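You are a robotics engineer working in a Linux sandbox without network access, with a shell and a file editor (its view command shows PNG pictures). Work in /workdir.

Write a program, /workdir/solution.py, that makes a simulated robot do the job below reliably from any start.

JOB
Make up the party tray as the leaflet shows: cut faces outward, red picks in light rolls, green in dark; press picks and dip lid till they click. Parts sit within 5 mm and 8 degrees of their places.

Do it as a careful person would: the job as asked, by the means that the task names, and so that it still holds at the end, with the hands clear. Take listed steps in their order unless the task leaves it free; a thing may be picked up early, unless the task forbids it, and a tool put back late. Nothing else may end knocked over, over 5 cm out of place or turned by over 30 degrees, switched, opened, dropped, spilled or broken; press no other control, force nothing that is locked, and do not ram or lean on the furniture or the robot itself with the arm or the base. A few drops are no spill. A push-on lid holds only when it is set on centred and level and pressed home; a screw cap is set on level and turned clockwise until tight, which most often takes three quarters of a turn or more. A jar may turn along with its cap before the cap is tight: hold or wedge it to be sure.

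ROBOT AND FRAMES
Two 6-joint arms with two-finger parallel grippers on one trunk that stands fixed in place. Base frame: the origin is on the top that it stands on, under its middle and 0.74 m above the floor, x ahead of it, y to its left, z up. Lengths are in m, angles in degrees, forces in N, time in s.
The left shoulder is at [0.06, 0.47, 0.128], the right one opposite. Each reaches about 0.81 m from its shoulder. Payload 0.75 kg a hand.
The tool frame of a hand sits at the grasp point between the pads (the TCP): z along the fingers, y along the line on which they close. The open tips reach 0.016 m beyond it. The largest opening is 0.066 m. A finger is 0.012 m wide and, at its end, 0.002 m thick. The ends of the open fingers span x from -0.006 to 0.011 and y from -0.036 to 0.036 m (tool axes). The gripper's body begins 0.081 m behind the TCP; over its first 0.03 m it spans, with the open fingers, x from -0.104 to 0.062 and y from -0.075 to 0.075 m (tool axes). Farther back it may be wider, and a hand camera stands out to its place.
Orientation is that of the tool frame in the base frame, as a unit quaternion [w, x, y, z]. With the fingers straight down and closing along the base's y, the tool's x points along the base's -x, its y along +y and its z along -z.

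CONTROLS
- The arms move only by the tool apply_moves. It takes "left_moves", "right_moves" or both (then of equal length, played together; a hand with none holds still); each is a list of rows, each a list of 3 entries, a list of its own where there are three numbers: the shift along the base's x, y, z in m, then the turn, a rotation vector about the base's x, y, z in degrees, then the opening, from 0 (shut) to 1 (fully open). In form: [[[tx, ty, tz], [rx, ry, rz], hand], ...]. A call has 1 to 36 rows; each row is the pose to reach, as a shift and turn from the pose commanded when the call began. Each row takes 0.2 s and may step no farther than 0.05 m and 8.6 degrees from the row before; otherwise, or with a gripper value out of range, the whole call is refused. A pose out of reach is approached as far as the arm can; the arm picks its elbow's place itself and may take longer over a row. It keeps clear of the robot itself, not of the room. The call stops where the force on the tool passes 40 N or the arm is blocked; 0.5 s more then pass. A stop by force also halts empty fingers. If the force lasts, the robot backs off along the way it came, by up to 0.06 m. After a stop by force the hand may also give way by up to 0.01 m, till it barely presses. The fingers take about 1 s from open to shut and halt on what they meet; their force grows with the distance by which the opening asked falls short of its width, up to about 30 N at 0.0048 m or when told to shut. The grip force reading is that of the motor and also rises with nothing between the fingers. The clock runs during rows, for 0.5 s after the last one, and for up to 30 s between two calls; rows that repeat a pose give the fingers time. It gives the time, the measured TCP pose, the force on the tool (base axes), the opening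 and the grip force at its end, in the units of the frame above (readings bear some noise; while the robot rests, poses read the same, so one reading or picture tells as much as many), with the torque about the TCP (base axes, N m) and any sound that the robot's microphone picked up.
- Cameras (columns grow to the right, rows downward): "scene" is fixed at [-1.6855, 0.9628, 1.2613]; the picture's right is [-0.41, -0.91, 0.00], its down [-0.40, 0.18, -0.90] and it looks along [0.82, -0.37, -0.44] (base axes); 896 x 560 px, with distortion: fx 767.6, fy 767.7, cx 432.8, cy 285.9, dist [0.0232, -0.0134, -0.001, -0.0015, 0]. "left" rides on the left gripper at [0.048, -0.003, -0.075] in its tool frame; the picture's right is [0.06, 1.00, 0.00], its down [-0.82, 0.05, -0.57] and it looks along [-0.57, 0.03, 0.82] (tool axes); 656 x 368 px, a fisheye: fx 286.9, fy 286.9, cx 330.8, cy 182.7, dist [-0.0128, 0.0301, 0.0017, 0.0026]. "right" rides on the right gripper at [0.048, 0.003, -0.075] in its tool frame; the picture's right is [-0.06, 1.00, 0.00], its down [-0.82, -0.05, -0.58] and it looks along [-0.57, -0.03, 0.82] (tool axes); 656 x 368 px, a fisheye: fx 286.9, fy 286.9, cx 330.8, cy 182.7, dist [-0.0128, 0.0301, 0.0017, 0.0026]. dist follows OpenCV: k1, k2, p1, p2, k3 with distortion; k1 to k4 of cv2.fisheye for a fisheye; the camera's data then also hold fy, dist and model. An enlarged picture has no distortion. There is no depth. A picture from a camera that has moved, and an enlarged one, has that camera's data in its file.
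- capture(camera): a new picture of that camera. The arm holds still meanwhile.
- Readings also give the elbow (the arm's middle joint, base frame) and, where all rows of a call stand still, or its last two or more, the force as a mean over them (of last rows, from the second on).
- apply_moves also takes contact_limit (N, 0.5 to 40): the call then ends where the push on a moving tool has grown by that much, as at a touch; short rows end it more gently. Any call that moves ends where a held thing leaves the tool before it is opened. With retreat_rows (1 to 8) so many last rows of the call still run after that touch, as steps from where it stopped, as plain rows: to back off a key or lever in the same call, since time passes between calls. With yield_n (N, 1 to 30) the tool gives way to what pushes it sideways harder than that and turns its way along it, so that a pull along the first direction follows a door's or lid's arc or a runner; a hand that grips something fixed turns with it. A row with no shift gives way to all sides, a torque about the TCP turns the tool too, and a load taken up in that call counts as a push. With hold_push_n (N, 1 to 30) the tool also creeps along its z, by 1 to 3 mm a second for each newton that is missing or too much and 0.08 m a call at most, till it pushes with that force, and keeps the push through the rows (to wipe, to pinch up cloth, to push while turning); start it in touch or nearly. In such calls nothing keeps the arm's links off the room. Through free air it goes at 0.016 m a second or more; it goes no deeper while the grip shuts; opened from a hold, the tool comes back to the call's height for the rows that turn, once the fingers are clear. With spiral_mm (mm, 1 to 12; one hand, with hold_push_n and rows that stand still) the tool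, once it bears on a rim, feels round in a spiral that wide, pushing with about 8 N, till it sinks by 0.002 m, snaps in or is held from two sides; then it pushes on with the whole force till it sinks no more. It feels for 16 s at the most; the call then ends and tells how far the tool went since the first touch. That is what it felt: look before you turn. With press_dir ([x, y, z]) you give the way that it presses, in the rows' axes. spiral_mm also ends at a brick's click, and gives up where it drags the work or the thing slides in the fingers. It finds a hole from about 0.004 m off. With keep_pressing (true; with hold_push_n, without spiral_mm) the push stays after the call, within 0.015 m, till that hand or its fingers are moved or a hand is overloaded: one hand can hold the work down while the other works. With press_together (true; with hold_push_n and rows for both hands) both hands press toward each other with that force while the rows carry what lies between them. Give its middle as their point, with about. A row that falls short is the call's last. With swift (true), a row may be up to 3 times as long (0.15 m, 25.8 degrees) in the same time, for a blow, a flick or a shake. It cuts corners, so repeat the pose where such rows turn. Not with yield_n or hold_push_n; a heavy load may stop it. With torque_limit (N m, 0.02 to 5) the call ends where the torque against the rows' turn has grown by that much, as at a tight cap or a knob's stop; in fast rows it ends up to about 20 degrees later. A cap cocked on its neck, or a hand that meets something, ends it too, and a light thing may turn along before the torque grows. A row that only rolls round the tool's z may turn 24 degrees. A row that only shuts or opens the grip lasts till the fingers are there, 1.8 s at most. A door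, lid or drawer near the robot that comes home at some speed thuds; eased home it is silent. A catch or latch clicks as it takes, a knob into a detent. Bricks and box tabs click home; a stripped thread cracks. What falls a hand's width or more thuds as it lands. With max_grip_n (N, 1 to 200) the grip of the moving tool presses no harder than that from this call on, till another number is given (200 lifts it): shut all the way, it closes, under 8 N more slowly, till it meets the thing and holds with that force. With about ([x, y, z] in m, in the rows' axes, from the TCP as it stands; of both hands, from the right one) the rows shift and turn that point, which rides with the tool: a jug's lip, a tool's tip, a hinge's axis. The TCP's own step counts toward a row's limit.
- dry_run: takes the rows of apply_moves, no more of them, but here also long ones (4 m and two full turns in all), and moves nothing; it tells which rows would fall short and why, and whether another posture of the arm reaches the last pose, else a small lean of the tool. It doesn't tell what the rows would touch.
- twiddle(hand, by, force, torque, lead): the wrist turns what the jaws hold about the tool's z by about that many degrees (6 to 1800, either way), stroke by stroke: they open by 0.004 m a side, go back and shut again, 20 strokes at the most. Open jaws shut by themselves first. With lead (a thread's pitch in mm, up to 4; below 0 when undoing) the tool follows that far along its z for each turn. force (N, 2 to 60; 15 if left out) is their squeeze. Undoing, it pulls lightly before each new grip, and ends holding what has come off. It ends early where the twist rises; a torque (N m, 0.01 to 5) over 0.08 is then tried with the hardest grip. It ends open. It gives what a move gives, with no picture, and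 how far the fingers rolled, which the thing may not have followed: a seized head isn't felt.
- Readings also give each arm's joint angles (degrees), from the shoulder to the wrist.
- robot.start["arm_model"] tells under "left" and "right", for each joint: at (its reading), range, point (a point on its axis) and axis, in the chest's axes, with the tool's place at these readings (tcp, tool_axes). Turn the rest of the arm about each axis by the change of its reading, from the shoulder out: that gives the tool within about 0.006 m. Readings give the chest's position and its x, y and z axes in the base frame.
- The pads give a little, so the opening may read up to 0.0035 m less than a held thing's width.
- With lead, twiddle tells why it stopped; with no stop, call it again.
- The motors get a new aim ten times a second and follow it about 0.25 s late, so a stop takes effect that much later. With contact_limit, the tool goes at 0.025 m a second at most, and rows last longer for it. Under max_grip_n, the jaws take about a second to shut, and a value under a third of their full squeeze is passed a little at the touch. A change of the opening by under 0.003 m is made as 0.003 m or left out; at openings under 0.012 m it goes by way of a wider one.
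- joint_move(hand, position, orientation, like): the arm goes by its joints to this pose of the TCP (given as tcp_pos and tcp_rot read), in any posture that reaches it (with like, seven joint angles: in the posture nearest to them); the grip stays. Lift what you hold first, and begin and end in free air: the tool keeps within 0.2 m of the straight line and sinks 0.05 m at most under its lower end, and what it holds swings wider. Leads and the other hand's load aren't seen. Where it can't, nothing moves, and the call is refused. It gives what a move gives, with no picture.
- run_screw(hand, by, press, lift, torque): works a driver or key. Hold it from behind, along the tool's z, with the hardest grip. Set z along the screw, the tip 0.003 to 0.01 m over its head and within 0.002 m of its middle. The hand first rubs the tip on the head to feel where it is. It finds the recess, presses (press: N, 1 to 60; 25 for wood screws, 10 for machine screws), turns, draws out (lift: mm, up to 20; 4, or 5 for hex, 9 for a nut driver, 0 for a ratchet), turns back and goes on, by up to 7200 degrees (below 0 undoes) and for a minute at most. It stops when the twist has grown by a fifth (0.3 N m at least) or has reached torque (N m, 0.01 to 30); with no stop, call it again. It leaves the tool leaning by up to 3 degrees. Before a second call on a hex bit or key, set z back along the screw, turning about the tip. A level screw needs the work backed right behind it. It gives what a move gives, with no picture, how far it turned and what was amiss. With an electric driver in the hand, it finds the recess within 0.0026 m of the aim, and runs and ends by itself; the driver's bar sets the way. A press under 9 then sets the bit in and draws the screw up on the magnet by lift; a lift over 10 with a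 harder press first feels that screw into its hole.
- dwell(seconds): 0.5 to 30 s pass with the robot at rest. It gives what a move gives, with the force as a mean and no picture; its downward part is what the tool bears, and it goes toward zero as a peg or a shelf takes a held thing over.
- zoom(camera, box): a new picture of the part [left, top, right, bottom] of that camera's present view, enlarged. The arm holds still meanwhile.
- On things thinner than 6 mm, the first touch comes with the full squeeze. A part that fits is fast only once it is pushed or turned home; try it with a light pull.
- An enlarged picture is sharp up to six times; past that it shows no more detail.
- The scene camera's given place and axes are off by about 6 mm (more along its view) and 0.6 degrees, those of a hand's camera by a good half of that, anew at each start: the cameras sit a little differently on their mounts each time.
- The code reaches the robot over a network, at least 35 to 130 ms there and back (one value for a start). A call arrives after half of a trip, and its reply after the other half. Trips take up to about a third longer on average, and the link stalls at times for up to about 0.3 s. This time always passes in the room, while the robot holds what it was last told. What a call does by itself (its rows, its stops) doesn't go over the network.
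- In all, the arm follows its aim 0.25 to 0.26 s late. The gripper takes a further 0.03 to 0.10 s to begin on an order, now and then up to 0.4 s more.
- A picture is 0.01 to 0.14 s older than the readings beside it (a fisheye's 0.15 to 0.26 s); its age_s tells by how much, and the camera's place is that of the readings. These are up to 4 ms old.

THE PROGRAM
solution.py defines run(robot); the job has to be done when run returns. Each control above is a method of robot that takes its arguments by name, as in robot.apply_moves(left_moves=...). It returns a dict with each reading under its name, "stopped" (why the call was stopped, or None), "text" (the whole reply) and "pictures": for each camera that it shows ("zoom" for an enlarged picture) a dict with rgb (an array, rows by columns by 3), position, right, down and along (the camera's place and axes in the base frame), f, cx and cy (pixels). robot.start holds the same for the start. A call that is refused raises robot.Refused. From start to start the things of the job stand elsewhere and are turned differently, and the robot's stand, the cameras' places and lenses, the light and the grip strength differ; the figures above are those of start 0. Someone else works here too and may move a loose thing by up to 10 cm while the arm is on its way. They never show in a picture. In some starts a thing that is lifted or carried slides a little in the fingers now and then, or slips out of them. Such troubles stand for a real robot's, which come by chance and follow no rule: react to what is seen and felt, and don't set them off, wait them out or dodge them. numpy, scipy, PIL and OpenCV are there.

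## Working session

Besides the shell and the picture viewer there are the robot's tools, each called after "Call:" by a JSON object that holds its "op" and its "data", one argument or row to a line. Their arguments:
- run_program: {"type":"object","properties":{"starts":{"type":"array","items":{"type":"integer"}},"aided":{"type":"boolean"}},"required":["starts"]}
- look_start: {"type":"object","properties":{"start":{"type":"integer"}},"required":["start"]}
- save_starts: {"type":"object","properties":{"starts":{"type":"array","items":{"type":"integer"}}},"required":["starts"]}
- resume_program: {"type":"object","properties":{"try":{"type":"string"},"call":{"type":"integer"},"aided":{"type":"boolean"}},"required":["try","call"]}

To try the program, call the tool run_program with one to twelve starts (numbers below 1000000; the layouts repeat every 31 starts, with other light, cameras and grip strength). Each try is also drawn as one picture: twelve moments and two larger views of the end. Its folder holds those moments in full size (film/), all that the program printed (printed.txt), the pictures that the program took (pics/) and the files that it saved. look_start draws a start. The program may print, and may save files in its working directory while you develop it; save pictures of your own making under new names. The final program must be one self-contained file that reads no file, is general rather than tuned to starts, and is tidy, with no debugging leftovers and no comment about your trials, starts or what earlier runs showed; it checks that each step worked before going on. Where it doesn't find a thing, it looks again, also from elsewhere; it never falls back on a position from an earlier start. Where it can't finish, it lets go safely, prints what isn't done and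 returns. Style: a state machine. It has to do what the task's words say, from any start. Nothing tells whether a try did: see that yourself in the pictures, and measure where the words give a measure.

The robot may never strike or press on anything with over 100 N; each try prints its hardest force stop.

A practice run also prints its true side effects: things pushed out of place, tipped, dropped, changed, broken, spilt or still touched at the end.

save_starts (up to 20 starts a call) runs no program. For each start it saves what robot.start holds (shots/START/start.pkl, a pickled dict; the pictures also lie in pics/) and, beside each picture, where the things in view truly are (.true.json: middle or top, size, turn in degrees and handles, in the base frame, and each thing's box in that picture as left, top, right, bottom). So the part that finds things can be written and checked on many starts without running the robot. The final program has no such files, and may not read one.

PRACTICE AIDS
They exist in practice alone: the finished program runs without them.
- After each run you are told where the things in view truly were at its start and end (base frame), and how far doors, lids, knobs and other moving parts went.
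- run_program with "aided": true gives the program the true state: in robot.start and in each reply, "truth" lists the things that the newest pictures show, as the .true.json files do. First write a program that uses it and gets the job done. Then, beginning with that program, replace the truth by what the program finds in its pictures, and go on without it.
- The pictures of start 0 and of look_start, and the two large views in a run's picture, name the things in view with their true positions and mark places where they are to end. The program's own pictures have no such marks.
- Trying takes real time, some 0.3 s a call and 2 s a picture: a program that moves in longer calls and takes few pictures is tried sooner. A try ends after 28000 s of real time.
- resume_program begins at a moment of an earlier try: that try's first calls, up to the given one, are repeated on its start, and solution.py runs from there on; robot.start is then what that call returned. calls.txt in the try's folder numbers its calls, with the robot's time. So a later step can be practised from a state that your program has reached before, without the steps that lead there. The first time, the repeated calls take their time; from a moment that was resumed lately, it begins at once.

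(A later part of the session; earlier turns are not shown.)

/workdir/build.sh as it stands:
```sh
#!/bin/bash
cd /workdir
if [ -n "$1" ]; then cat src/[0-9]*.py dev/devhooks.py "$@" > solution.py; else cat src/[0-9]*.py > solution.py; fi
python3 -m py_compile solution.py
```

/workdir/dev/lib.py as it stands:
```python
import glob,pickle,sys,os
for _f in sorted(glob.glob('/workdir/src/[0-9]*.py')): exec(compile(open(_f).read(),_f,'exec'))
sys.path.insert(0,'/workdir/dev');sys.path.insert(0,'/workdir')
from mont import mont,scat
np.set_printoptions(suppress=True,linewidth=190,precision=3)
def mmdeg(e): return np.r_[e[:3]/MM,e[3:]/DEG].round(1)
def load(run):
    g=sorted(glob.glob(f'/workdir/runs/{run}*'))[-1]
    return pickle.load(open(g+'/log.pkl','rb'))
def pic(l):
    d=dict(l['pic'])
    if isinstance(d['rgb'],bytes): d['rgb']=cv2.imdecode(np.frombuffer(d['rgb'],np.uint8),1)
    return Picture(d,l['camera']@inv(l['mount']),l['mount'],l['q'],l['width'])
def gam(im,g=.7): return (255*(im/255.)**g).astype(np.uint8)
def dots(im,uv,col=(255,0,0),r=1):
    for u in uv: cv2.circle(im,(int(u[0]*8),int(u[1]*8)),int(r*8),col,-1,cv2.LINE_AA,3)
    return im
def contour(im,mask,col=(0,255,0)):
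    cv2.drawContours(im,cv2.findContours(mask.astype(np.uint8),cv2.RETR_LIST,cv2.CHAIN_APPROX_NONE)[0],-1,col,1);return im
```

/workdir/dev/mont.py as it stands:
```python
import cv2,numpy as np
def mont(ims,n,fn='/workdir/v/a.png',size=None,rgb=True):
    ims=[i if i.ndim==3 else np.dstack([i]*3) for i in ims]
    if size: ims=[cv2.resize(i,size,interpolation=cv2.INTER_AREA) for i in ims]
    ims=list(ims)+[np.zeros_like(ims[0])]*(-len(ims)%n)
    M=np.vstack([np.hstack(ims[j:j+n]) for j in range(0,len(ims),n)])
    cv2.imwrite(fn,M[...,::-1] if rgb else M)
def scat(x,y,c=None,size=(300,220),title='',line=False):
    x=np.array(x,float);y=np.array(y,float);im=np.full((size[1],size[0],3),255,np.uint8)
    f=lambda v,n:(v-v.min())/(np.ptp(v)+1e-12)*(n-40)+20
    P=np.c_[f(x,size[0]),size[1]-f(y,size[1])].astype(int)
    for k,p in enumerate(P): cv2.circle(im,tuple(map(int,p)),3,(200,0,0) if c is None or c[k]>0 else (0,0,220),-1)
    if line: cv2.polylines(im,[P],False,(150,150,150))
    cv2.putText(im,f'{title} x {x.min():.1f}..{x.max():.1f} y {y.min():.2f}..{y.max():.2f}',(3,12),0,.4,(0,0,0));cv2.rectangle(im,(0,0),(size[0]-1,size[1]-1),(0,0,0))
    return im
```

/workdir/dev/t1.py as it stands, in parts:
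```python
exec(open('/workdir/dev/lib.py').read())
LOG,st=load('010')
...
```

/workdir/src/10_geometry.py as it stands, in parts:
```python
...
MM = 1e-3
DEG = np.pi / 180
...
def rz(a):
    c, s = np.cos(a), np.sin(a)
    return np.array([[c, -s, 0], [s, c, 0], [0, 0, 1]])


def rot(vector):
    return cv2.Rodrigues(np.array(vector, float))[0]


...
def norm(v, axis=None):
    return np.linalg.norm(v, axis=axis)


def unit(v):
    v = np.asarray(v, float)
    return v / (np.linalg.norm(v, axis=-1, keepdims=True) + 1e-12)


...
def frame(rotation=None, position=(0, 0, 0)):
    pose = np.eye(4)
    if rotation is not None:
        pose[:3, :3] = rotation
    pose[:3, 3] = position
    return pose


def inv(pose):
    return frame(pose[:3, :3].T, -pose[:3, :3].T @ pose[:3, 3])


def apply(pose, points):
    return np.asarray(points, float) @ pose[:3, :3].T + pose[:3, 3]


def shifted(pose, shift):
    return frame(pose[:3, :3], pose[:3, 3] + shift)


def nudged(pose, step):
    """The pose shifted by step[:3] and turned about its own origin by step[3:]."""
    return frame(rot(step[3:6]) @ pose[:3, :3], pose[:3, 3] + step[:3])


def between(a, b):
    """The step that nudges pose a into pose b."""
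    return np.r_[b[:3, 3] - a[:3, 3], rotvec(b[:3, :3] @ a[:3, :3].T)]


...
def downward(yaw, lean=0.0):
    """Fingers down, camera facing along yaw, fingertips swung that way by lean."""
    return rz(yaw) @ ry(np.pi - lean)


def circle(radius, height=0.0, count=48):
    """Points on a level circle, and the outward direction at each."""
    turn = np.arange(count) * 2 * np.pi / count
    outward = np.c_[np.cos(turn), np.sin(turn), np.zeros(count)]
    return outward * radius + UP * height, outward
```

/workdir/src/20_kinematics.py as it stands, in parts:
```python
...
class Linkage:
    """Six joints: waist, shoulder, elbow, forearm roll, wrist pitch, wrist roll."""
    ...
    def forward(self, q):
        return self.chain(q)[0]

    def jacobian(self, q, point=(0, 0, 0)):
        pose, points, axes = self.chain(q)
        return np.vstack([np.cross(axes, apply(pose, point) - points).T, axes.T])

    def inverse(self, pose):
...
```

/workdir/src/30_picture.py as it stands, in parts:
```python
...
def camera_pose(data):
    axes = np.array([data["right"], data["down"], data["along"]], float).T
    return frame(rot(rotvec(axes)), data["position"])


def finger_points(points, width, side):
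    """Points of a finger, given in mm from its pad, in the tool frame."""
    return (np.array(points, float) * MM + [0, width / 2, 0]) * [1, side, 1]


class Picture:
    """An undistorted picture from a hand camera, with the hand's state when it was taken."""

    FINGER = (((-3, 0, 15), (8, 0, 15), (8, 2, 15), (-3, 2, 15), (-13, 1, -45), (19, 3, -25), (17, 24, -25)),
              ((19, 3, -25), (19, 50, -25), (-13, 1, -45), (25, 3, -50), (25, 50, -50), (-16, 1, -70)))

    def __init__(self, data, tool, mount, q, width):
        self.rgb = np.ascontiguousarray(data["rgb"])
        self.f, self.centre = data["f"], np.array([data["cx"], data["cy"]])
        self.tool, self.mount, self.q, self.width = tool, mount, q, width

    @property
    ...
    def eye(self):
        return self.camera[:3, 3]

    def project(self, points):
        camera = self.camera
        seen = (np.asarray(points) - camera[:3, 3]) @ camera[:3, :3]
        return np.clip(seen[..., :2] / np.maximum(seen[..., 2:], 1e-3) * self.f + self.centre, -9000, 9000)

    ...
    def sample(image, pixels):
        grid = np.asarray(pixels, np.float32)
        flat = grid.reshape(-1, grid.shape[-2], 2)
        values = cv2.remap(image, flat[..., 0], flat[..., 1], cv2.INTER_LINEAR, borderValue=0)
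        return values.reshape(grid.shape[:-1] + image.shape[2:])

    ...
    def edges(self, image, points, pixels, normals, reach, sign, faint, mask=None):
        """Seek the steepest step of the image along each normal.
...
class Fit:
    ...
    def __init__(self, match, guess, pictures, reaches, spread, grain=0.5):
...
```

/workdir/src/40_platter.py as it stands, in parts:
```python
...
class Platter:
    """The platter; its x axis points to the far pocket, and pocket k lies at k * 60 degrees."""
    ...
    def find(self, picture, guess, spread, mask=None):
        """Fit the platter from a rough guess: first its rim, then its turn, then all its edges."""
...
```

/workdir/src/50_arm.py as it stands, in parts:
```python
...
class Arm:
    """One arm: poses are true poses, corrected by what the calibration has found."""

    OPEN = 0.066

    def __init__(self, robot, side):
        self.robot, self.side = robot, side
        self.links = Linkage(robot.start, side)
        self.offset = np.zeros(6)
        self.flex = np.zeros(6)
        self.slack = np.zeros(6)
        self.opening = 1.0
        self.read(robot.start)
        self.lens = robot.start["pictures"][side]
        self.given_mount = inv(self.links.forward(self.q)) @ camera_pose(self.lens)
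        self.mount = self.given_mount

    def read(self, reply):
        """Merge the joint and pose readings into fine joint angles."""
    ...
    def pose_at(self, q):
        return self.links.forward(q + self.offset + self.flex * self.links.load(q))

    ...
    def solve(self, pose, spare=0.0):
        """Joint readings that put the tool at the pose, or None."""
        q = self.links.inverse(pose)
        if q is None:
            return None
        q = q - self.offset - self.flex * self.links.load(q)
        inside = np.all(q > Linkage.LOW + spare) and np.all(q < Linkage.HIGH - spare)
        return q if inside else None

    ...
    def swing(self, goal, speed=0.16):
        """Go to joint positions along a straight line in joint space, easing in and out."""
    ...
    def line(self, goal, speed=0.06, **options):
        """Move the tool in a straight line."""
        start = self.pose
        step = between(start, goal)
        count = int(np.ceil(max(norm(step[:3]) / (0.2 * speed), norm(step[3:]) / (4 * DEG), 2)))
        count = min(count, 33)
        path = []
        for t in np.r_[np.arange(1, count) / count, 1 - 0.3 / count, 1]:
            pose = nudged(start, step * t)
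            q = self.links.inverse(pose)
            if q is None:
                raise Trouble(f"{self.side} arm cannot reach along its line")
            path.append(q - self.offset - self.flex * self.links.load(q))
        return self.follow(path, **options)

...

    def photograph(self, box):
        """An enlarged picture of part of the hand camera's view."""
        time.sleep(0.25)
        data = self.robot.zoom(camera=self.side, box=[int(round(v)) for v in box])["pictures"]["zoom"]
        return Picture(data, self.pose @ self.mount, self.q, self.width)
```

View /workdir/v/a.png

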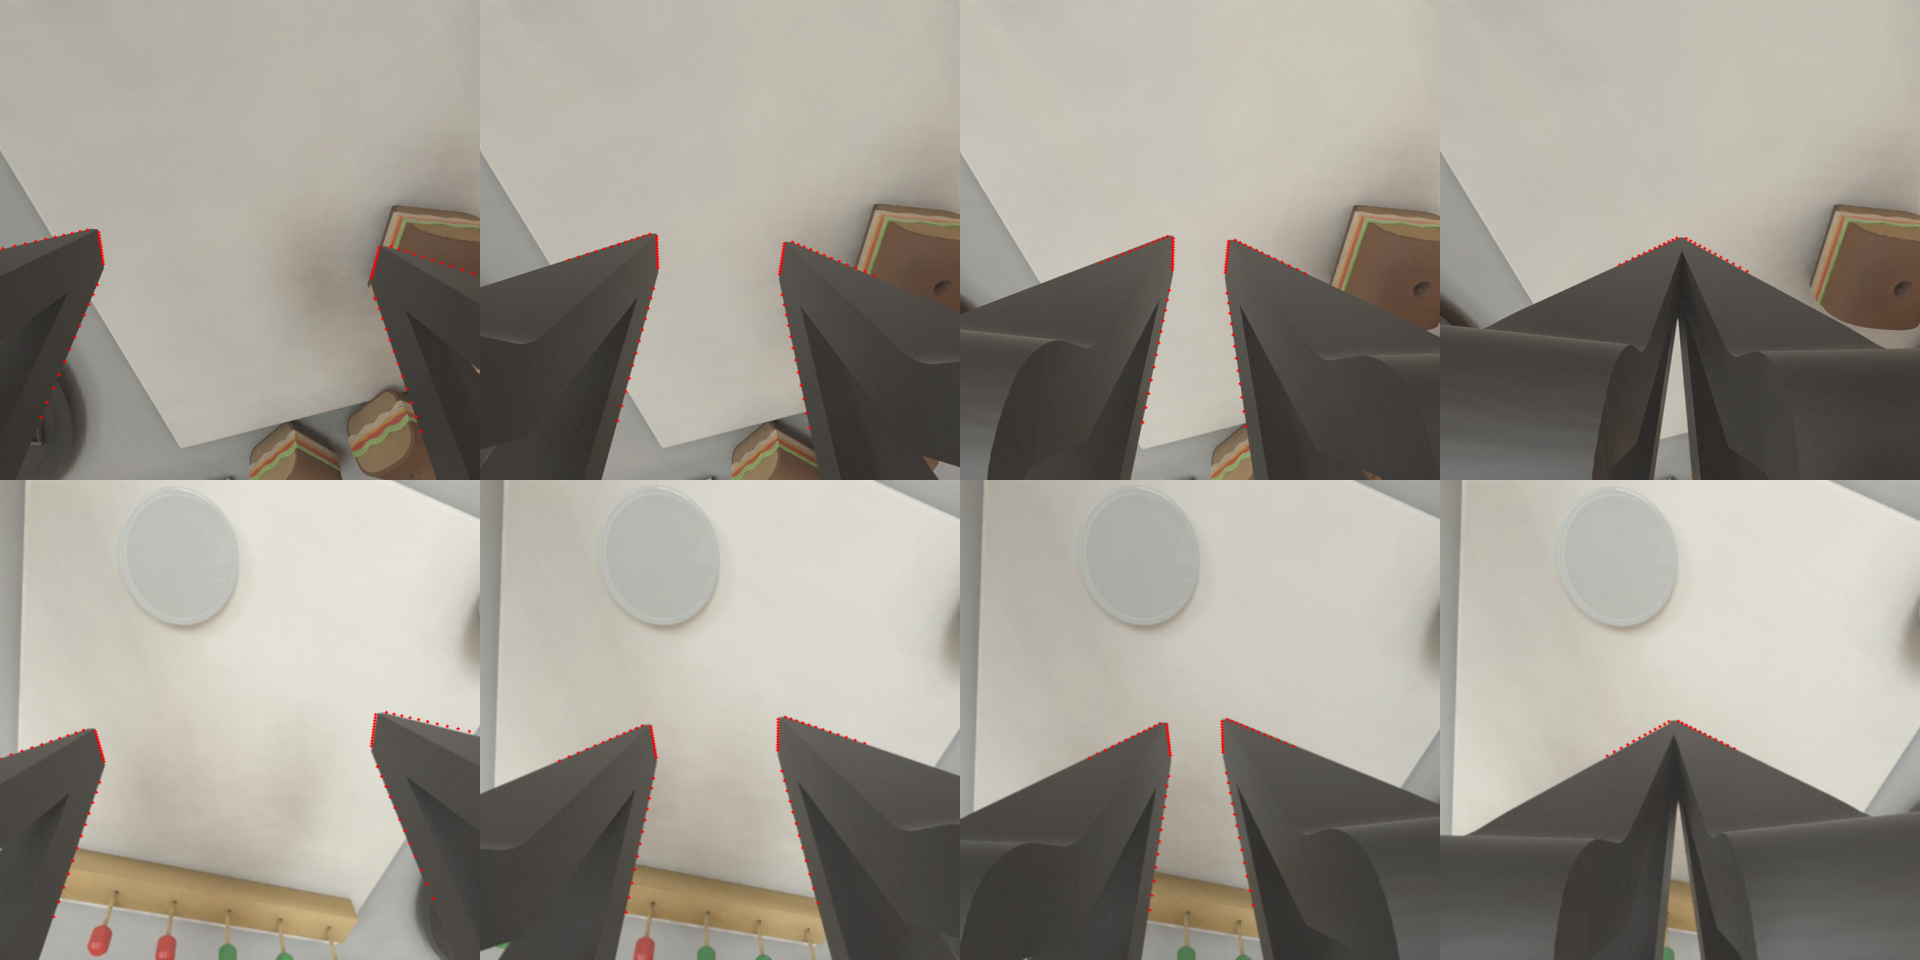

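```bash
cd /workdir/dev
python3 - <<'E'
s=open('/workdir/src/30_picture.py').read()
a=s.index("    FINGER =");b=s.index("    def __init__(self, data, tool")
s=s[:a]+'''    FINGER = (((-1.5, 0, 16.5), (9.2, 0, 16.5), (9.2, 0.5, 15), (-22, 5.7, -45), (19, 17.5, -28), (19, 3, -28)),
              ((19, 3, -28), (19, 70, -28), (-22, 5.7, -45), (25, 3, -50), (25, 70, -50), (-28, 7, -60)))

'''+s[b:]
open('/workdir/src/30_picture.py','w').write(s)
E
cat > design.py <<'E'
exec(open('/workdir/dev/lib.py').read())
LOG,st=load('010');k=Linkage(st,'left');M0=LOG[0]['mount'];print(LOG[5]['pic']['f'],LOG[5]['pic']['cy'])
base=Picture(dict(rgb=np.zeros((656,656,3),np.uint8),f=275,cx=328,cy=328+.6*275),np.eye(4),M0,None,.066);clear=base.clear
G=np.stack(np.meshgrid(np.arange(.08,.72,.04),np.arange(-.02,.68,.04),[.01]),-1).reshape(-1,3)
G=G[~((G[:,0]>.56)&(G[:,1]<.2))&(norm(G[:,:2]-[.37,0],axis=1)>.15)&(norm(G[:,:2]-[.06,.47],axis=1)>.14)]
def info(q,O,sig):
    rel=inv(k.forward(q)@M0)@O
    f=lambda x:between(O,k.forward(q+x[:6])@nudged(M0,x[6:12])@rel)
    J=np.array([f(e*1e-6) for e in np.eye(12)]).T*1e6/sig[:,None];return J.T@J
C=[];rng=np.random.default_rng(0)
while len(C)<2500:
    v=np.array([rng.integers(16,42)/100,rng.integers(2,52)/100,rng.integers(17,35)/100,rng.integers(-15,8)*10,rng.integers(0,9)*5])
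    T=frame(downward(v[3]*DEG,v[4]*DEG),v[:3]);q=k.inverse(T)
    if q is None or (q<k.LOW+12*DEG).any() or (q>k.HIGH-6*DEG).any() or abs(q[5])>110*DEG or q[2]<40*DEG or abs(q[3])>50*DEG: continue
    base.tool=T
    vis=lambda X:base.sample(clear,base.project(X))>0
    fr=min(vis(circle(.146,.01)[0]+[.37,y,0]).mean() for y in(-.06,.06));d=norm(base.eye-[.37,0,0])
    H=info(q,frame(None,[.37,0,0]),np.repeat([.0005,.12*DEG],3)*max(1,d/.3)**2) if fr>.62 and d<.48 else np.zeros((12,12))
    r=G-base.eye;cov=vis(G)&vis(G+[0,0,.05])&(norm(r,axis=1)<.55)&(-r[:,2]/norm(r,axis=1)>.72)
    C.append((v,q,H,cov))
H0=np.diag(1/np.r_[[.05]*6,[.0003]*3,[.007]*3]**2)
TQ=[k.inverse(frame(downward(y*DEG,l*DEG),p)) for p,y,l in(([.37,0,.05],-55,20),([.5,.4,.05],0,0),([.2,.4,.05],60,0),([.3,.3,.05],-120,0),([.42,-.08,.05],-50,35))]
TJ=[np.c_[k.jacobian(q)[:3],np.zeros((3,6))] for q in TQ]
def cost(S):
    Ci=np.linalg.inv(H0+sum(C[i][2] for i in S));n=sum(C[i][3].astype(int) for i in S)
    e=np.sqrt(np.mean([np.trace(J@Ci@J.T) for J in TJ]))*1e3
    return e*.3+np.mean(np.array([6,2,.5,0,0,0,0,0,0])[n])+.12*max(0,4-sum(C[i][2].any() for i in S))*5,e,np.bincount(n)
for N in(7,):
    S=list(range(N))
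    for it in range(3):
        for j in range(N): S[j]=min(range(len(C)),key=lambda i:cost(S[:j]+[i]+S[j+1:])[0])
    print(cost(S))
    for i in sorted(S,key=lambda i:-C[i][1][0]): print(C[i][0],(C[i][1]/DEG).round(),C[i][2].any(),C[i][3].sum())
E
python3 design.py
```

```text
382.5 481.2
(np.float64(0.588260401678609), np.float64(0.9173244620518197), array([ 0, 17, 71, 68, 49, 14,  3]))
[   0.26    0.5     0.33 -100.      0.  ] [  9. -26.  95.  -0. 111. 109.] False 125
[ 0.41  0.48  0.34  0.   20.  ] [  2. -12.  84.  -1.  88.   2.] False 114
[ 0.41  0.49  0.34 40.    5.  ] [  1.  -0.  69.   3. 108. -37.] False 129
[  0.4    0.17   0.29 -60.     0.  ] [-41.  24.  45.  -0. 112.  19.] True 90
[  0.3    0.2    0.31 -20.     0.  ] [-48.   3.  71.   0. 106. -28.] True 115
[ 0.24  0.08  0.3  40.    0.  ] [ -65.   18.   52.    0.  110. -105.] True 72
[  0.26   0.06   0.17 -30.    40.  ] [-76.   3. 107.  39.  47. -67.] True 2
```

```bash
cd /workdir && python3 - <<'E'
s=open('src/50_arm.py').read()
s=s.replace("        self.flex = np.zeros(6)\n","")
s=s.replace("self.links.forward(q + self.offset + self.flex * self.links.load(q))","self.links.forward(q + self.offset)")
s=s.replace("q = q - self.offset - self.flex * self.links.load(q)\n","q = q - self.offset\n")
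s=s.replace("path.append(q - self.offset - self.flex * self.links.load(q))","path.append(q - self.offset)")
s=s.replace('''        self.lens = robot.start["pictures"][side]
        self.given_mount = inv(self.links.forward(self.q)) @ camera_pose(self.lens)
        self.mount = self.given_mount
''','''        self.mount = inv(self.pose) @ camera_pose(robot.start["pictures"][side])
''')
s=s.replace('''        self.robot, self.side = robot, side
''','''        self.robot, self.side = robot, side
        self.sign = 1 if side == "left" else -1
''')
a=s.index("    def photograph")
s=s[:a]+'''    def photograph(self, box=NEAR):
        """An enlarged picture of part of the hand camera's view, once the picture has caught up."""
        time.sleep(0.25)
        data = self.robot.zoom(camera=self.side, box=box)["pictures"]["zoom"]
        return Picture(data, self.pose, self.mount, self.q, self.width)

    def station(self, x, y, z, yaw, lean):
        """Joint readings for a pose that is given for the left arm and mirrored for the right."""
        return self.links.inverse(frame(downward(self.sign * yaw * DEG, lean * DEG), [x, self.sign * y, z]))


'''
s=s.replace("    OPEN = 0.066\n","    OPEN = 0.066\n    NEAR, WIDE = [150, 0, 510, 200], [110, 0, 550, 120]\n")
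open('src/50_arm.py','w').write(s)
E
cat > src/55_calibration.py <<'E'
# ------------------------------------------------------------- calibration

TIP = np.array([0.0038, 0.0, 0.0165])


def seat_camera(arm, pictures):
    """Find where the camera sits from the outline of the open fingers; True if they were seen."""
    brightest = np.max([picture.rgb for picture in pictures], 0)
    data = {"rgb": brightest, "f": pictures[0].f, "cx": pictures[0].centre[0], "cy": pictures[0].centre[1]}
    picture = Picture(data, np.eye(4), arm.mount, None, pictures[0].width)
    everywhere = np.ones(brightest.shape[:2], np.uint8)
    outline = ((-15.4, 3.85, -25), (-1.5, 0, 16.5), (9.2, 0, 16.5), (9.2, -0.45, 16.5), (16.1, 12.25, -15))

    def match(pose, picture, reach):
        rows = []
        for side in (-1, 1):
            corners = apply(pose, finger_points(outline, picture.width, side))
            for k, outward in ((0, [-0.3, -side, 0]), (1, [0, -side, 0.5]), (3, [1, 0, 1])):
                along = corners[k + 1] - corners[k]
                points = corners[k] + along * np.linspace(0.12, 0.88, 12)[:, None]
                pixels, normals = picture.normals(points, unit(along), np.array(outward))
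                rows.append(picture.edges(picture.grey, points, pixels, normals, reach, 1, 8, everywhere))
        return np.vstack(rows)

    fit = Fit(match, np.eye(4), [picture], (40, 25, 12, 6, 3, 2), [0.01] * 3 + [1e-5] * 3)
    if fit.share > 0.55:
        arm.mount = inv(fit.pose) @ arm.mount
    return fit.share > 0.55


def calibrate(arms, sightings, seated):
    """Fit joint offsets and camera mounts so that all sightings show one platter, flat on the table.

    A sighting is an arm, its joint readings and the platter's pose in its camera's frame.
    Gives the platter's pose and how far each sighting lies from it.
    """
    mounts = {arm: arm.mount for arm in arms}

    def unpack(x):
        for arm, part in zip(arms, x[3:].reshape(-1, 12)):
            arm.offset = part[:6].copy()
            arm.mount = shifted(nudged(shifted(mounts[arm], -TIP), np.zeros(6)), np.zeros(3))
            arm.mount = frame(rot(part[9:]), TIP + part[6:9]) @ shifted(mounts[arm], -TIP)
        return frame(rz(x[2]), [x[0], x[1], 0])

    def misses(x):
        pose = unpack(x)
        return np.array([between(pose, arm.pose_at(q) @ arm.mount @ seen) for arm, q, seen in sightings])

    noise = np.array([np.repeat([0.5 * MM, 0.15 * DEG], 3) * max(1, norm(seen[:3, 3]) / 0.3) ** 2 for *_, seen in sightings])
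    spread = np.concatenate([[1, 1, 1]] + [np.repeat([0.05, 0.05, 0.0004 if seated[arm] else 0.004, 0.008], 3) for arm in arms])
    start = np.r_[0.37, np.zeros(len(spread) - 1)]
    for loss in ("linear", "cauchy"):
        start = least_squares(lambda x: np.r_[(misses(x) / noise).ravel() / 2, x / spread / 2], start,
                              loss=loss, x_scale=np.minimum(spread, 0.05)).x
    return unpack(start), norm(misses(start)[:, :3], axis=1)


E
sed -i '/arm.mount = shifted(nudged(shifted/d' src/55_calibration.py
cat > dev/devhooks.py <<'E'

import pickle
LOG=[]
_f=None
def P(*a):
    global _f
    _f=_f or open('out.txt','w')
    print(*[np.round(x,4).tolist() if isinstance(x,(np.ndarray,float)) else x for x in a],file=_f,flush=True)
def keep(tag,arm,pic,**kw):
    LOG.append(dict(tag=tag,side=arm.side,pic=dict(rgb=cv2.imencode('.png',pic.rgb)[1].tobytes(),f=pic.f,cx=pic.centre[0],cy=pic.centre[1]),camera=pic.camera,q=pic.q,width=pic.width,mount=pic.mount,**kw))
    return pic
def save(robot=None):
    pickle.dump((LOG,{k:v for k,v in robot.start.items()} if robot else None),open('log.pkl','wb'))
def mmdeg(e): return np.r_[e[:3]/MM,e[3:]/DEG].round(1)
E
cat > dev/e8.py <<'E'
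VIEWS=((0.41,0.49,0.33,40,5),(0.41,0.48,0.33,0,20),(0.26,0.50,0.33,-100,0),(0.38,0.05,0.18,-100,20),(0.40,0.17,0.29,-60,0),(0.30,0.20,0.31,-20,0),(0.24,0.08,0.30,40,0),(0.26,0.06,0.18,-30,40))
def run(robot):
    arms=Arm(robot,'left'),Arm(robot,'right')
    park=lambda A:A.swing(A.station(.26,.52,.26,0,0))
    for A in arms: park(A)
    for A in arms:
        for v in VIEWS:
            A.swing(A.station(*v));keep('survey',A,A.photograph(Arm.WIDE))
        park(A)
    save(robot)
E
./build.sh dev/e8.py
```

```text
(no output)
```

Call:
{"op": "run_program", "data": {
  "starts": [0,1,6,8,12,16,23,26],
  "aided": true
}}

```text
start 0: the program ran to its end; ended at 90 s after 36 calls; force stops 0; side effects: none; picture: runs/013_start0/film.png
truly, at the start (base frame, m): party platter middle [0.384, -0.003, 0.008], turned -87.0 degrees; ham hoagie portion middle [0.251, 0.4, 0.038], turned -69.0 degrees; turkey hoagie portion middle [0.518, 0.354, 0.034], turned 69.0 degrees; ham hoagie portion middle [0.486, 0.457, 0.038], turned -157.0 degrees; turkey hoagie portion middle [0.195, 0.214, 0.038], turned -40.0 degrees; ham hoagie portion middle [0.18, 0.107, 0.028], turned -72.0 degrees; turkey hoagie portion middle [0.396, 0.478, 0.034], turned -133.0 degrees; honey mustard dip middle [0.19, -0.384, 0.03], turned 146.0 degrees; bead pick middle [0.435, -0.222, 0.046], turned -87.0 degrees; bead pick middle [0.438, -0.264, 0.046], turned -87.0 degrees; bead pick middle [0.44, -0.306, 0.046], turned -87.0 degrees; bead pick middle [0.445, -0.39, 0.046], turned -87.0 degrees; bead pick middle [0.448, -0.431, 0.046], turned -87.0 degrees; dip lid middle [0.688, -0.289, 0.005], turned 152.0 degrees; cutting board middle [0.334, 0.314, 0.005], turned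 -87.0 degrees; leaflet middle [0.649, -0.015, 0.133], turned -90.0 degrees
truly, at the end (base frame, m): party platter middle [0.384, -0.003, 0.008], turned -87.0 degrees; ham hoagie portion middle [0.251, 0.4, 0.038], turned -69.0 degrees; turkey hoagie portion middle [0.518, 0.354, 0.034], turned 69.0 degrees; ham hoagie portion middle [0.486, 0.457, 0.038], turned -157.0 degrees; turkey hoagie portion middle [0.195, 0.214, 0.038], turned -40.0 degrees; ham hoagie portion middle [0.18, 0.107, 0.028], turned -72.0 degrees; turkey hoagie portion middle [0.396, 0.478, 0.034], turned -133.0 degrees; honey mustard dip middle [0.19, -0.384, 0.03], turned 146.0 degrees; bead pick middle [0.435, -0.222, 0.046], turned -87.0 degrees; bead pick middle [0.438, -0.264, 0.046], turned -87.0 degrees; bead pick middle [0.44, -0.306, 0.046], turned -87.0 degrees; bead pick middle [0.445, -0.39, 0.046], turned -87.0 degrees; bead pick middle [0.448, -0.431, 0.046], turned -87.0 degrees; dip lid middle [0.688, -0.289, 0.005], turned 152.0 degrees; cutting board middle [0.326, -0.333, 0.016], turned -87.0 degrees; cutting board middle [0.334, 0.314, 0.005], turned -87.0 degrees

start 1: the program ran to its end; ended at 94 s after 36 calls; force stops 0; side effects: none; picture: runs/013_start1/film.png
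truly, at the start (base frame, m): party platter middle [0.39, -0.01, 0.008], turned -90.0 degrees; ham hoagie portion middle [0.445, 0.201, 0.038], turned -34.0 degrees; turkey hoagie portion middle [0.162, 0.182, 0.028], turned 54.0 degrees; ham hoagie portion middle [0.292, 0.49, 0.034], turned -59.0 degrees; turkey hoagie portion middle [0.273, 0.224, 0.038], turned -49.0 degrees; ham hoagie portion middle [0.423, 0.369, 0.038], turned -170.0 degrees; turkey hoagie portion middle [0.172, 0.262, 0.033], turned 32.0 degrees; honey mustard dip middle [0.58, -0.435, 0.02], turned 101.0 degrees; bead pick middle [0.477, -0.216, 0.046], turned -89.0 degrees; bead pick middle [0.478, -0.258, 0.046], turned -89.0 degrees; bead pick middle [0.479, -0.342, 0.046], turned -89.0 degrees; bead pick middle [0.478, -0.3, 0.046], turned -89.0 degrees; bead pick middle [0.48, -0.384, 0.046], turned -89.0 degrees; bead pick middle [0.48, -0.426, 0.046], turned -89.0 degrees; dip lid middle [0.292, -0.465, 0.015], turned 36.0 degrees; cutting board middle [0.365, 0.319, 0.005], turned -93.0 degrees
truly, at the end (base frame, m): party platter middle [0.39, -0.01, 0.008], turned -90.0 degrees; ham hoagie portion middle [0.445, 0.201, 0.038], turned -34.0 degrees; turkey hoagie portion middle [0.162, 0.182, 0.028], turned 54.0 degrees; ham hoagie portion middle [0.292, 0.49, 0.034], turned -59.0 degrees; turkey hoagie portion middle [0.273, 0.224, 0.038], turned -49.0 degrees; ham hoagie portion middle [0.423, 0.369, 0.038], turned -170.0 degrees; turkey hoagie portion middle [0.172, 0.262, 0.033], turned 32.0 degrees; honey mustard dip middle [0.58, -0.435, 0.02], turned 101.0 degrees; bead pick middle [0.477, -0.216, 0.046], turned -89.0 degrees; bead pick middle [0.478, -0.258,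 0.046], turned -89.0 degrees; bead pick middle [0.479, -0.342, 0.046], turned -89.0 degrees; bead pick middle [0.478, -0.3, 0.046], turned -89.0 degrees; bead pick middle [0.48, -0.384, 0.046], turned -89.0 degrees; bead pick middle [0.48, -0.426, 0.046], turned -89.0 degrees; dip lid middle [0.292, -0.465, 0.015], turned 36.0 degrees; cutting board middle [0.365, 0.319, 0.005], turned -93.0 degrees

start 6: the program ran to its end; ended at 93 s after 36 calls; force stops 0; side effects: none; picture: runs/013_start6/film.png
truly, at the start (base frame, m): party platter middle [0.368, 0.037, 0.008], turned -95.0 degrees; ham hoagie portion middle [0.257, 0.487, 0.038], turned -99.0 degrees; turkey hoagie portion middle [0.497, 0.513, 0.034], turned 1.0 degrees; ham hoagie portion middle [0.438, 0.372, 0.038], turned -112.0 degrees; turkey hoagie portion middle [0.133, 0.252, 0.028], turned -120.0 degrees; ham hoagie portion middle [0.298, 0.263, 0.038], turned 90.0 degrees; turkey hoagie portion middle [0.247, 0.371, 0.038], turned 136.0 degrees; honey mustard dip middle [0.2, -0.249, 0.03], turned 105.0 degrees; bead pick middle [0.466, -0.178, 0.046], turned -86.0 degrees; dip lid middle [0.646, -0.248, 0.005], turned 61.0 degrees; cutting board middle [0.358, -0.289, 0.016], turned -86.0 degrees; cutting board middle [0.339, 0.364, 0.005], turned -95.0 degrees; leaflet middle [0.651, 0.051, 0.133], turned -89.0 degrees
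truly, at the end (base frame, m): party platter middle [0.368, 0.037, 0.008], turned -95.0 degrees; ham hoagie portion middle [0.257, 0.487, 0.038], turned -99.0 degrees; turkey hoagie portion middle [0.497, 0.513, 0.034], turned 1.0 degrees; ham hoagie portion middle [0.438, 0.372, 0.038], turned -112.0 degrees; turkey hoagie portion middle [0.133, 0.252, 0.028], turned -120.0 degrees; ham hoagie portion middle [0.298, 0.263, 0.038], turned 90.0 degrees; turkey hoagie portion middle [0.247, 0.371, 0.038], turned 136.0 degrees; honey mustard dip middle [0.2, -0.249, 0.03], turned 105.0 degrees; bead pick middle [0.466, -0.178, 0.046], turned -86.0 degrees; bead pick middle [0.469, -0.22, 0.046], turned -86.0 degrees; bead pick middle [0.474, -0.304, 0.046], turned -86.0 degrees; bead pick middle [0.48, -0.388, 0.046], turned -86.0 degrees; dip lid middle [0.646, -0.248, 0.005], turned 61.0 degrees; cutting board middle [0.339, 0.364, 0.005], turned -95.0 degrees; cutting board middle [0.358, -0.289, 0.016], turned -86.0 degrees

start 8: the program ran to its end; ended at 91 s after 36 calls; force stops 0; side effects: none; picture: runs/013_start8/film.png
truly, at the start (base frame, m): party platter middle [0.382, 0.003, 0.008], turned -94.0 degrees; ham hoagie portion middle [0.264, 0.287, 0.038], turned -101.0 degrees; turkey hoagie portion middle [0.494, 0.489, 0.033], turned 96.0 degrees; ham hoagie portion middle [0.396, 0.418, 0.038], turned 22.0 degrees; turkey hoagie portion middle [0.579, 0.269, 0.028], turned 148.0 degrees; ham hoagie portion middle [0.161, 0.306, 0.034], turned 20.0 degrees; turkey hoagie portion middle [0.366, 0.209, 0.038], turned 105.0 degrees; honey mustard dip middle [0.311, -0.497, 0.023], turned 14.0 degrees; bead pick middle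 [0.471, -0.208, 0.046], turned -90.0 degrees; bead pick middle [0.471, -0.25, 0.046], turned -90.0 degrees; bead pick middle [0.472, -0.334, 0.046], turned -90.0 degrees; bead pick middle [0.472, -0.292, 0.046], turned -90.0 degrees; bead pick middle [0.472, -0.376, 0.046], turned -90.0 degrees; bead pick middle [0.472, -0.418, 0.046], turned -90.0 degrees; dip lid middle [0.403, -0.527, 0.005], turned -166.0 degrees; cutting board middle [0.356, -0.312, 0.016], turned -90.0 degrees
truly, at the end (base frame, m): party platter middle [0.382, 0.003, 0.008], turned -94.0 degrees; ham hoagie portion middle [0.264, 0.287, 0.038], turned -101.0 degrees; turkey hoagie portion middle [0.494, 0.489, 0.033], turned 96.0 degrees; ham hoagie portion middle [0.396, 0.418, 0.038], turned 22.0 degrees; turkey hoagie portion middle [0.579, 0.269, 0.028], turned 148.0 degrees; ham hoagie portion middle [0.161, 0.306, 0.034], turned 20.0 degrees; turkey hoagie portion middle [0.366, 0.209, 0.038], turned 105.0 degrees; honey mustard dip middle [0.311, -0.497, 0.023], turned 14.0 degrees; bead pick middle [0.471, -0.208, 0.046], turned -90.0 degrees; bead pick middle [0.471, -0.25, 0.046], turned -90.0 degrees; bead pick middle [0.472, -0.334, 0.046], turned -90.0 degrees; bead pick middle [0.472, -0.292, 0.046], turned -90.0 degrees; bead pick middle [0.472, -0.376, 0.046], turned -90.0 degrees; bead pick middle [0.472, -0.418, 0.046], turned -90.0 degrees; dip lid middle [0.403, -0.527, 0.005], turned -166.0 degrees; cutting board middle [0.341, 0.329, 0.005], turned -90.0 degrees

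start 12: the program ran to its end; ended at 91 s after 36 calls; force stops 0; side effects: none; picture: runs/013_start12/film.png
truly, at the start (base frame, m): party platter middle [0.39, -0.01, 0.008], turned -90.0 degrees; ham hoagie portion middle [0.255, 0.418, 0.038], turned -151.0 degrees; turkey hoagie portion middle [0.521, 0.397, 0.035], turned 38.0 degrees; ham hoagie portion middle [0.34, 0.466, 0.035], turned -17.0 degrees; turkey hoagie portion middle [0.21, 0.322, 0.038], turned -154.0 degrees; ham hoagie portion middle [0.427, 0.356, 0.038], turned -149.0 degrees; turkey hoagie portion middle [0.391, 0.253, 0.038], turned -79.0 degrees; honey mustard dip middle [0.37, -0.271, 0.03], turned 139.0 degrees; bead pick middle [0.435, -0.219, 0.046], turned -85.0 degrees; bead pick middle [0.439, -0.261, 0.046], turned -85.0 degrees; bead pick middle [0.447, -0.345, 0.046], turned -85.0 degrees; bead pick middle [0.443, -0.303, 0.046], turned -85.0 degrees; bead pick middle [0.451, -0.387, 0.046], turned -85.0 degrees; bead pick middle [0.455, -0.428, 0.046], turned -85.0 degrees; dip lid middle [0.516, -0.381, 0.011], turned -48.0 degrees; cutting board middle [0.33, -0.334, 0.016], turned -85.0 degrees
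truly, at the end (base frame, m): party platter middle [0.39, -0.01, 0.008], turned -90.0 degrees; ham hoagie portion middle [0.255, 0.418, 0.038], turned -151.0 degrees; turkey hoagie portion middle [0.521, 0.397, 0.035], turned 38.0 degrees; ham hoagie portion middle [0.34, 0.466, 0.035], turned -17.0 degrees; turkey hoagie portion middle [0.21, 0.322, 0.038], turned -154.0 degrees; ham hoagie portion middle [0.427, 0.356, 0.038], turned -149.0 degrees; turkey hoagie portion middle [0.391, 0.253, 0.038], turned -79.0 degrees; honey mustard dip middle [0.37, -0.271, 0.03], turned 139.0 degrees; bead pick middle [0.435, -0.219, 0.046], turned -85.0 degrees; bead pick middle [0.439, -0.261, 0.046], turned -85.0 degrees; bead pick middle [0.447, -0.345, 0.046], turned -85.0 degrees; bead pick middle [0.443, -0.303, 0.046], turned -85.0 degrees; bead pick middle [0.451, -0.387, 0.046], turned -85.0 degrees; bead pick middle [0.455, -0.428, 0.046], turned -85.0 degrees; dip lid middle [0.516, -0.381, 0.011], turned -48.0 degrees; cutting board middle [0.33, -0.334, 0.016], turned -85.0 degrees

start 16: the program ran to its end; ended at 94 s after 36 calls; force stops 0; side effects: none; picture: runs/013_start16/film.png
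truly, at the start (base frame, m): party platter middle [0.39, -0.06, 0.008], turned -90.0 degrees; ham hoagie portion middle [0.329, 0.447, 0.033], turned -68.0 degrees; turkey hoagie portion middle [0.475, 0.252, 0.038], turned 148.0 degrees; ham hoagie portion middle [0.357, 0.19, 0.038], turned 8.0 degrees; turkey hoagie portion middle [0.191, 0.143, 0.033], turned -83.0 degrees; ham hoagie portion middle [0.194, 0.258, 0.034], turned 86.0 degrees; turkey hoagie portion middle [0.439, 0.164, 0.038], turned 20.0 degrees; honey mustard dip middle [0.546, -0.378, 0.025], turned 124.0 degrees; bead pick middle [0.489, -0.319, 0.046], turned -96.0 degrees; bead pick middle [0.485, -0.361, 0.046], turned -96.0 degrees; bead pick middle [0.476, -0.444, 0.046], turned -96.0 degrees; bead pick middle [0.481, -0.402, 0.046], turned -96.0 degrees; bead pick middle [0.472, -0.486, 0.046], turned -96.0 degrees; bead pick middle [0.467, -0.528, 0.046], turned -96.0 degrees; dip lid middle [0.178, -0.193, 0.005], turned 172.0 degrees; cutting board middle [0.364, -0.41, 0.016], turned -96.0 degrees
truly, at the end (base frame, m): party platter middle [0.39, -0.06, 0.008], turned -90.0 degrees; ham hoagie portion middle [0.329, 0.447, 0.033], turned -68.0 degrees; turkey hoagie portion middle [0.475, 0.252, 0.038], turned 148.0 degrees; ham hoagie portion middle [0.357, 0.19, 0.038], turned 8.0 degrees; turkey hoagie portion middle [0.191, 0.143, 0.033], turned -83.0 degrees; ham hoagie portion middle [0.194, 0.258, 0.034], turned 86.0 degrees; turkey hoagie portion middle [0.439, 0.164, 0.038], turned 20.0 degrees; honey mustard dip middle [0.546, -0.378, 0.025], turned 124.0 degrees; bead pick middle [0.489, -0.319, 0.046], turned -96.0 degrees; bead pick middle [0.485, -0.361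, 0.046], turned -96.0 degrees; bead pick middle [0.476, -0.444, 0.046], turned -96.0 degrees; bead pick middle [0.481, -0.402, 0.046], turned -96.0 degrees; bead pick middle [0.472, -0.486, 0.046], turned -96.0 degrees; bead pick middle [0.467, -0.528, 0.046], turned -96.0 degrees; dip lid middle [0.178, -0.193, 0.005], turned 172.0 degrees; cutting board middle [0.364, -0.41, 0.016], turned -96.0 degrees

start 23: the program ran to its end; ended at 95 s after 36 calls; force stops 0; side effects: none; picture: runs/013_start23/film.png
truly, at the start (base frame, m): party platter middle [0.386, -0.057, 0.008], turned -92.0 degrees; ham hoagie portion middle [0.553, 0.275, 0.034], turned -60.0 degrees; turkey hoagie portion middle [0.181, 0.358, 0.033], turned -79.0 degrees; ham hoagie portion middle [0.492, 0.427, 0.034], turned 120.0 degrees; turkey hoagie portion middle [0.175, -0.131, 0.028], turned -143.0 degrees; ham hoagie portion middle [0.382, 0.334, 0.038], turned 102.0 degrees; turkey hoagie portion middle [0.252, 0.217, 0.038], turned 58.0 degrees; honey mustard dip middle [0.496, -0.34, 0.025], turned -95.0 degrees; bead pick middle [0.419, -0.269, 0.046], turned -79.0 degrees; bead pick middle [0.427, -0.311, 0.046], turned -79.0 degrees; bead pick middle [0.443, -0.393, 0.046], turned -79.0 degrees; bead pick middle [0.435, -0.352, 0.046], turned -79.0 degrees; bead pick middle [0.451, -0.434, 0.046], turned -79.0 degrees; bead pick middle [0.459, -0.476, 0.046], turned -79.0 degrees; dip lid middle [0.125, -0.301, 0.011], turned 6.0 degrees; cutting board middle [0.372, 0.257, 0.005], turned -88.0 degrees
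truly, at the end (base frame, m): party platter middle [0.386, -0.057, 0.008], turned -92.0 degrees; ham hoagie portion middle [0.553, 0.275, 0.034], turned -60.0 degrees; turkey hoagie portion middle [0.181, 0.358, 0.033], turned -79.0 degrees; ham hoagie portion middle [0.492, 0.427, 0.034], turned 120.0 degrees; turkey hoagie portion middle [0.175, -0.131, 0.028], turned -143.0 degrees; ham hoagie portion middle [0.382, 0.334, 0.038], turned 102.0 degrees; turkey hoagie portion middle [0.252, 0.217, 0.038], turned 58.0 degrees; honey mustard dip middle [0.496, -0.34, 0.025], turned -95.0 degrees; bead pick middle [0.419, -0.269, 0.046], turned -79.0 degrees; bead pick middle [0.427, -0.311, 0.046], turned -79.0 degrees; bead pick middle [0.443, -0.393, 0.046], turned -79.0 degrees; bead pick middle [0.435, -0.352, 0.046], turned -79.0 degrees; bead pick middle [0.451, -0.434, 0.046], turned -79.0 degrees; bead pick middle [0.459, -0.476, 0.046], turned -79.0 degrees; dip lid middle [0.125, -0.301, 0.011], turned 6.0 degrees; cutting board middle [0.325, -0.394, 0.016], turned -79.0 degrees

start 26: the program ran to its end; ended at 92 s after 36 calls; force stops 0; side effects: none; picture: runs/013_start26/film.png
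truly, at the start (base frame, m): party platter middle [0.39, -0.01, 0.008], turned -90.0 degrees; ham hoagie portion middle [0.24, 0.466, 0.035], turned 149.0 degrees; turkey hoagie portion middle [0.423, 0.391, 0.038], turned -31.0 degrees; ham hoagie portion middle [0.545, 0.354, 0.034], turned -128.0 degrees; turkey hoagie portion middle [0.35, 0.226, 0.038], turned -26.0 degrees; ham hoagie portion middle [0.381, 0.477, 0.033], turned -1.0 degrees; turkey hoagie portion middle [0.335, 0.362, 0.038], turned -113.0 degrees; honey mustard dip middle [0.279, -0.218, 0.03], turned -111.0 degrees; bead pick middle [0.439, -0.21, 0.046], turned -87.0 degrees; bead pick middle [0.44, -0.252, 0.046], turned -87.0 degrees; bead pick middle [0.444, -0.336, 0.046], turned -87.0 degrees; bead pick middle [0.442, -0.294, 0.046], turned -87.0 degrees; bead pick middle [0.446, -0.378, 0.046], turned -87.0 degrees; bead pick middle [0.448, -0.42, 0.046], turned -87.0 degrees; dip lid middle [0.237, -0.392, 0.015], turned 24.0 degrees; cutting board middle [0.328, -0.319, 0.016], turned -87.0 degrees
truly, at the end (base frame, m): party platter middle [0.39, -0.01, 0.008], turned -90.0 degrees; ham hoagie portion middle [0.24, 0.466, 0.035], turned 149.0 degrees; turkey hoagie portion middle [0.423, 0.391, 0.038], turned -31.0 degrees; ham hoagie portion middle [0.545, 0.354, 0.034], turned -128.0 degrees; turkey hoagie portion middle [0.35, 0.226, 0.038], turned -26.0 degrees; ham hoagie portion middle [0.381, 0.477, 0.033], turned -1.0 degrees; turkey hoagie portion middle [0.335, 0.362, 0.038], turned -113.0 degrees; honey mustard dip middle [0.279, -0.218, 0.03], turned -111.0 degrees; bead pick middle [0.439, -0.21, 0.046], turned -87.0 degrees; bead pick middle [0.44, -0.252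, 0.046], turned -87.0 degrees; bead pick middle [0.444, -0.336, 0.046], turned -87.0 degrees; bead pick middle [0.442, -0.294, 0.046], turned -87.0 degrees; bead pick middle [0.446, -0.378, 0.046], turned -87.0 degrees; bead pick middle [0.448, -0.42, 0.046], turned -87.0 degrees; dip lid middle [0.237, -0.392, 0.015], turned 24.0 degrees; cutting board middle [0.328, -0.319, 0.016], turned -87.0 degrees
```

```bash
ls /workdir/runs | tail -8; du -sh /workdir/runs; df -h /workdir | tail -1
```

```text
013_start0
013_start1
013_start12
013_start16
013_start23
013_start26
013_start6
013_start8
665M	/workdir/runs
/dev/vda        252G  2.4G   79G   3% /
```

```bash
cd /workdir/dev; cat >> lib.py <<'E'
from lay import things as _things
def truth(i):
    cwd=os.getcwd();os.chdir('/workdir');t=_things(i%31);os.chdir(cwd);return t
class FakeRobot:
    def __init__(s,st): s.start=st
def survey(run):
    fn=f'/workdir/dev/cache/{run}.pkl';LOG,st=load(run)
    arms={s:Arm(FakeRobot(st),s) for s in('left','right')};pics={s:[pic(l) for l in LOG if l['side']==s and l['tag']=='survey'] for s in arms}
    pl=Platter()
    if not os.path.exists(fn):
        seated={a:seat_camera(a,pics[s]) for s,a in arms.items()};S=[];sh=[]
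        for s,a in arms.items():
            for p in pics[s][3:]:
                p.mount=a.mount;f=pl.find(p,frame(None,[.37,0,0]),[.05]*3+[.1,.1,.2]);sh.append(round(f.share,2))
                if f.share>.55: S.append((a,p.q,inv(p.camera)@f.pose))
        pose,miss=calibrate(list(arms.values()),S,seated)
        t=[t for t in truth(int(run.split('start')[1])) if 'platter' in t['name']][0]
        print(run,list(seated.values()),sh,(miss*1e3).round(1),mmdeg(between(frame(rz((t['yaw']+90)*DEG),np.array(t['centre'])*[1,1,0]),pose))[[0,1,5]])
        for a in arms.values(): print('   ',(a.offset/DEG).round(1),(a.mount[:3,3]*1e3).round(1))
        pickle.dump((pose,{s:(a.offset,a.mount) for s,a in arms.items()}),open(fn,'wb'))
    pl.pose,c=pickle.load(open(fn,'rb'))
    for s,a in arms.items():
        a.offset,a.mount=c[s]
        pics[s]=[Picture(dict(rgb=p.rgb,f=p.f,cx=p.centre[0],cy=p.centre[1]),a.pose_at(p.q),a.mount,p.q,p.width) for p in pics[s]]
    return arms,pics,pl
E
mkdir -p cache; cat > t1.py <<'E'
exec(open('/workdir/dev/lib.py').read())
for i in(0,1,6,8,12,16,23,26): arms,pics,pl=survey(f'013_start{i}')
arms,pics,pl=survey(f'013_start8');print(pics['left'][0].f,pics['left'][0].centre)
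mont([contour(p.rgb.copy(),p.clear) for s in pics for p in pics[s]],4,size=(480,480))
E
python3 t1.py
```

```text
013_start0 [True, True] [0.82, 0.74, 0.78, 0.88, 0.82, 0.9, 0.88, 0.81, 0.87, 0.81] [0.1 0.9 0.9 0.5 0.2 0.1 0.9 0.4 0.6 0.2] [-2.9  0.   0. ]
    [ 0.3  0.1 -0.3 -0.2  1.9 -0.2] [ 45.2  -1.5 -75.5]
    [ 1.9  0.1 -0.3 -3.7 -0.6 -1.2] [ 49.3   2.8 -78.6]
013_start1 [True, True] [0.74, 0.78, 0.41, 0.87, 0.76, 0.93, 0.91, 0.85, 0.86, 0.81] [0.7 1.2 0.9 0.6 0.2 1.3 0.8 0.4 0.7] [  4.2 -44.8   0.6]
    [ 0.5 -0.3  0.1  0.5  0.5  1.5] [ 49.1   0.5 -77.9]
    [-0.1 -0.3  0.1  2.2 -2.4  4.4] [ 48.    6.1 -77.9]
013_start6 [True, True] [0.9, 0.8, 0.85, 0.91, 0.87, 0.88, 0.87, 0.82, 0.88, 0.82] [0.2 1.3 1.2 0.5 0.4 0.3 1.2 0.8 0.7 0.4] [ 0.7 -4.9  0.1]
    [-0.   0.1 -0.6 -1.6 -0.7  5.3] [ 48.5  -2.8 -77.2]
    [-0.1 -0.4  0.5 -0.9  0.5  2.3] [ 50.7   1.3 -76.2]
013_start8 [True, True] [0.76, 0.72, 0.75, 0.87, 0.78, 0.91, 0.9, 0.86, 0.91, 0.84] [0.3 1.  0.8 0.8 0.4 0.2 0.8 0.7 0.5 0.4] [ 4.9 -2.4  0.2]
    [ 1.3 -0.2 -0.1 -3.7 -1.   4. ] [ 52.2   2.2 -80.7]
    [ 0.2 -0.1 -0.2 -1.  -0.9  3.6] [ 51.9   4.1 -76.4]
013_start12 [True, True] [0.84, 0.75, 0.77, 0.88, 0.81, 0.9, 0.92, 0.83, 0.93, 0.81] [0.4 1.3 1.5 1.1 0.4 0.3 1.1 0.8 0.8 0.7] [-4.3 -0.8 -0.5]
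    [ 0.5 -0.6  0.6 -2.2  0.5  3.7] [ 53.9  -5.4 -76.9]
    [-1.1 -0.  -0.5  2.7  2.9  6. ] [ 44.7   1.7 -66.8]
013_start16 [True, True] [0.74, 0.78, 0.41, 0.87, 0.76, 0.93, 0.91, 0.85, 0.86, 0.81] [0.7 1.2 0.9 0.6 0.2 1.3 0.8 0.4 0.7] [4.2 5.2 0.6]
    [ 0.5 -0.3  0.1  0.5  0.5  1.5] [ 49.1   0.5 -77.9]
    [-0.1 -0.3  0.1  2.2 -2.4  4.4] [ 48.    6.1 -77.9]
013_start23 [True, True] [0.77, 0.71, 0.42, 0.92, 0.75, 0.84, 0.79, 0.75, 0.78, 0.73] [0.3 0.5 0.6 0.1 0.1 0.4 0.7 0.3 0.4] [ 4.4  2.2 -0.2]
    [-0.9 -0.2  0.5  2.8 -2.  -1.5] [ 51.   -4.1 -78.4]
    [-0.4 -0.  -0.2  1.4 -1.2  2.2] [ 52.4   2.7 -74.3]
013_start26 [True, True] [0.84, 0.33, 0.78, 0.89, 0.79, 0.9, 0.91, 0.82, 0.87, 0.8] [0.1 1.4 0.4 0.4 0.  0.2 0.6 0.3 0.2] [ 2.9 -3.2 -0.7]
    [-0.7  0.2 -0.   0.5 -2.1  2.5] [ 47.2  -0.3 -73. ]
    [-0.6 -0.2  0.3  0.2  0.2  0.9] [ 41.7   4.2 -65. ]
287.1 [329.6 496.2]
```

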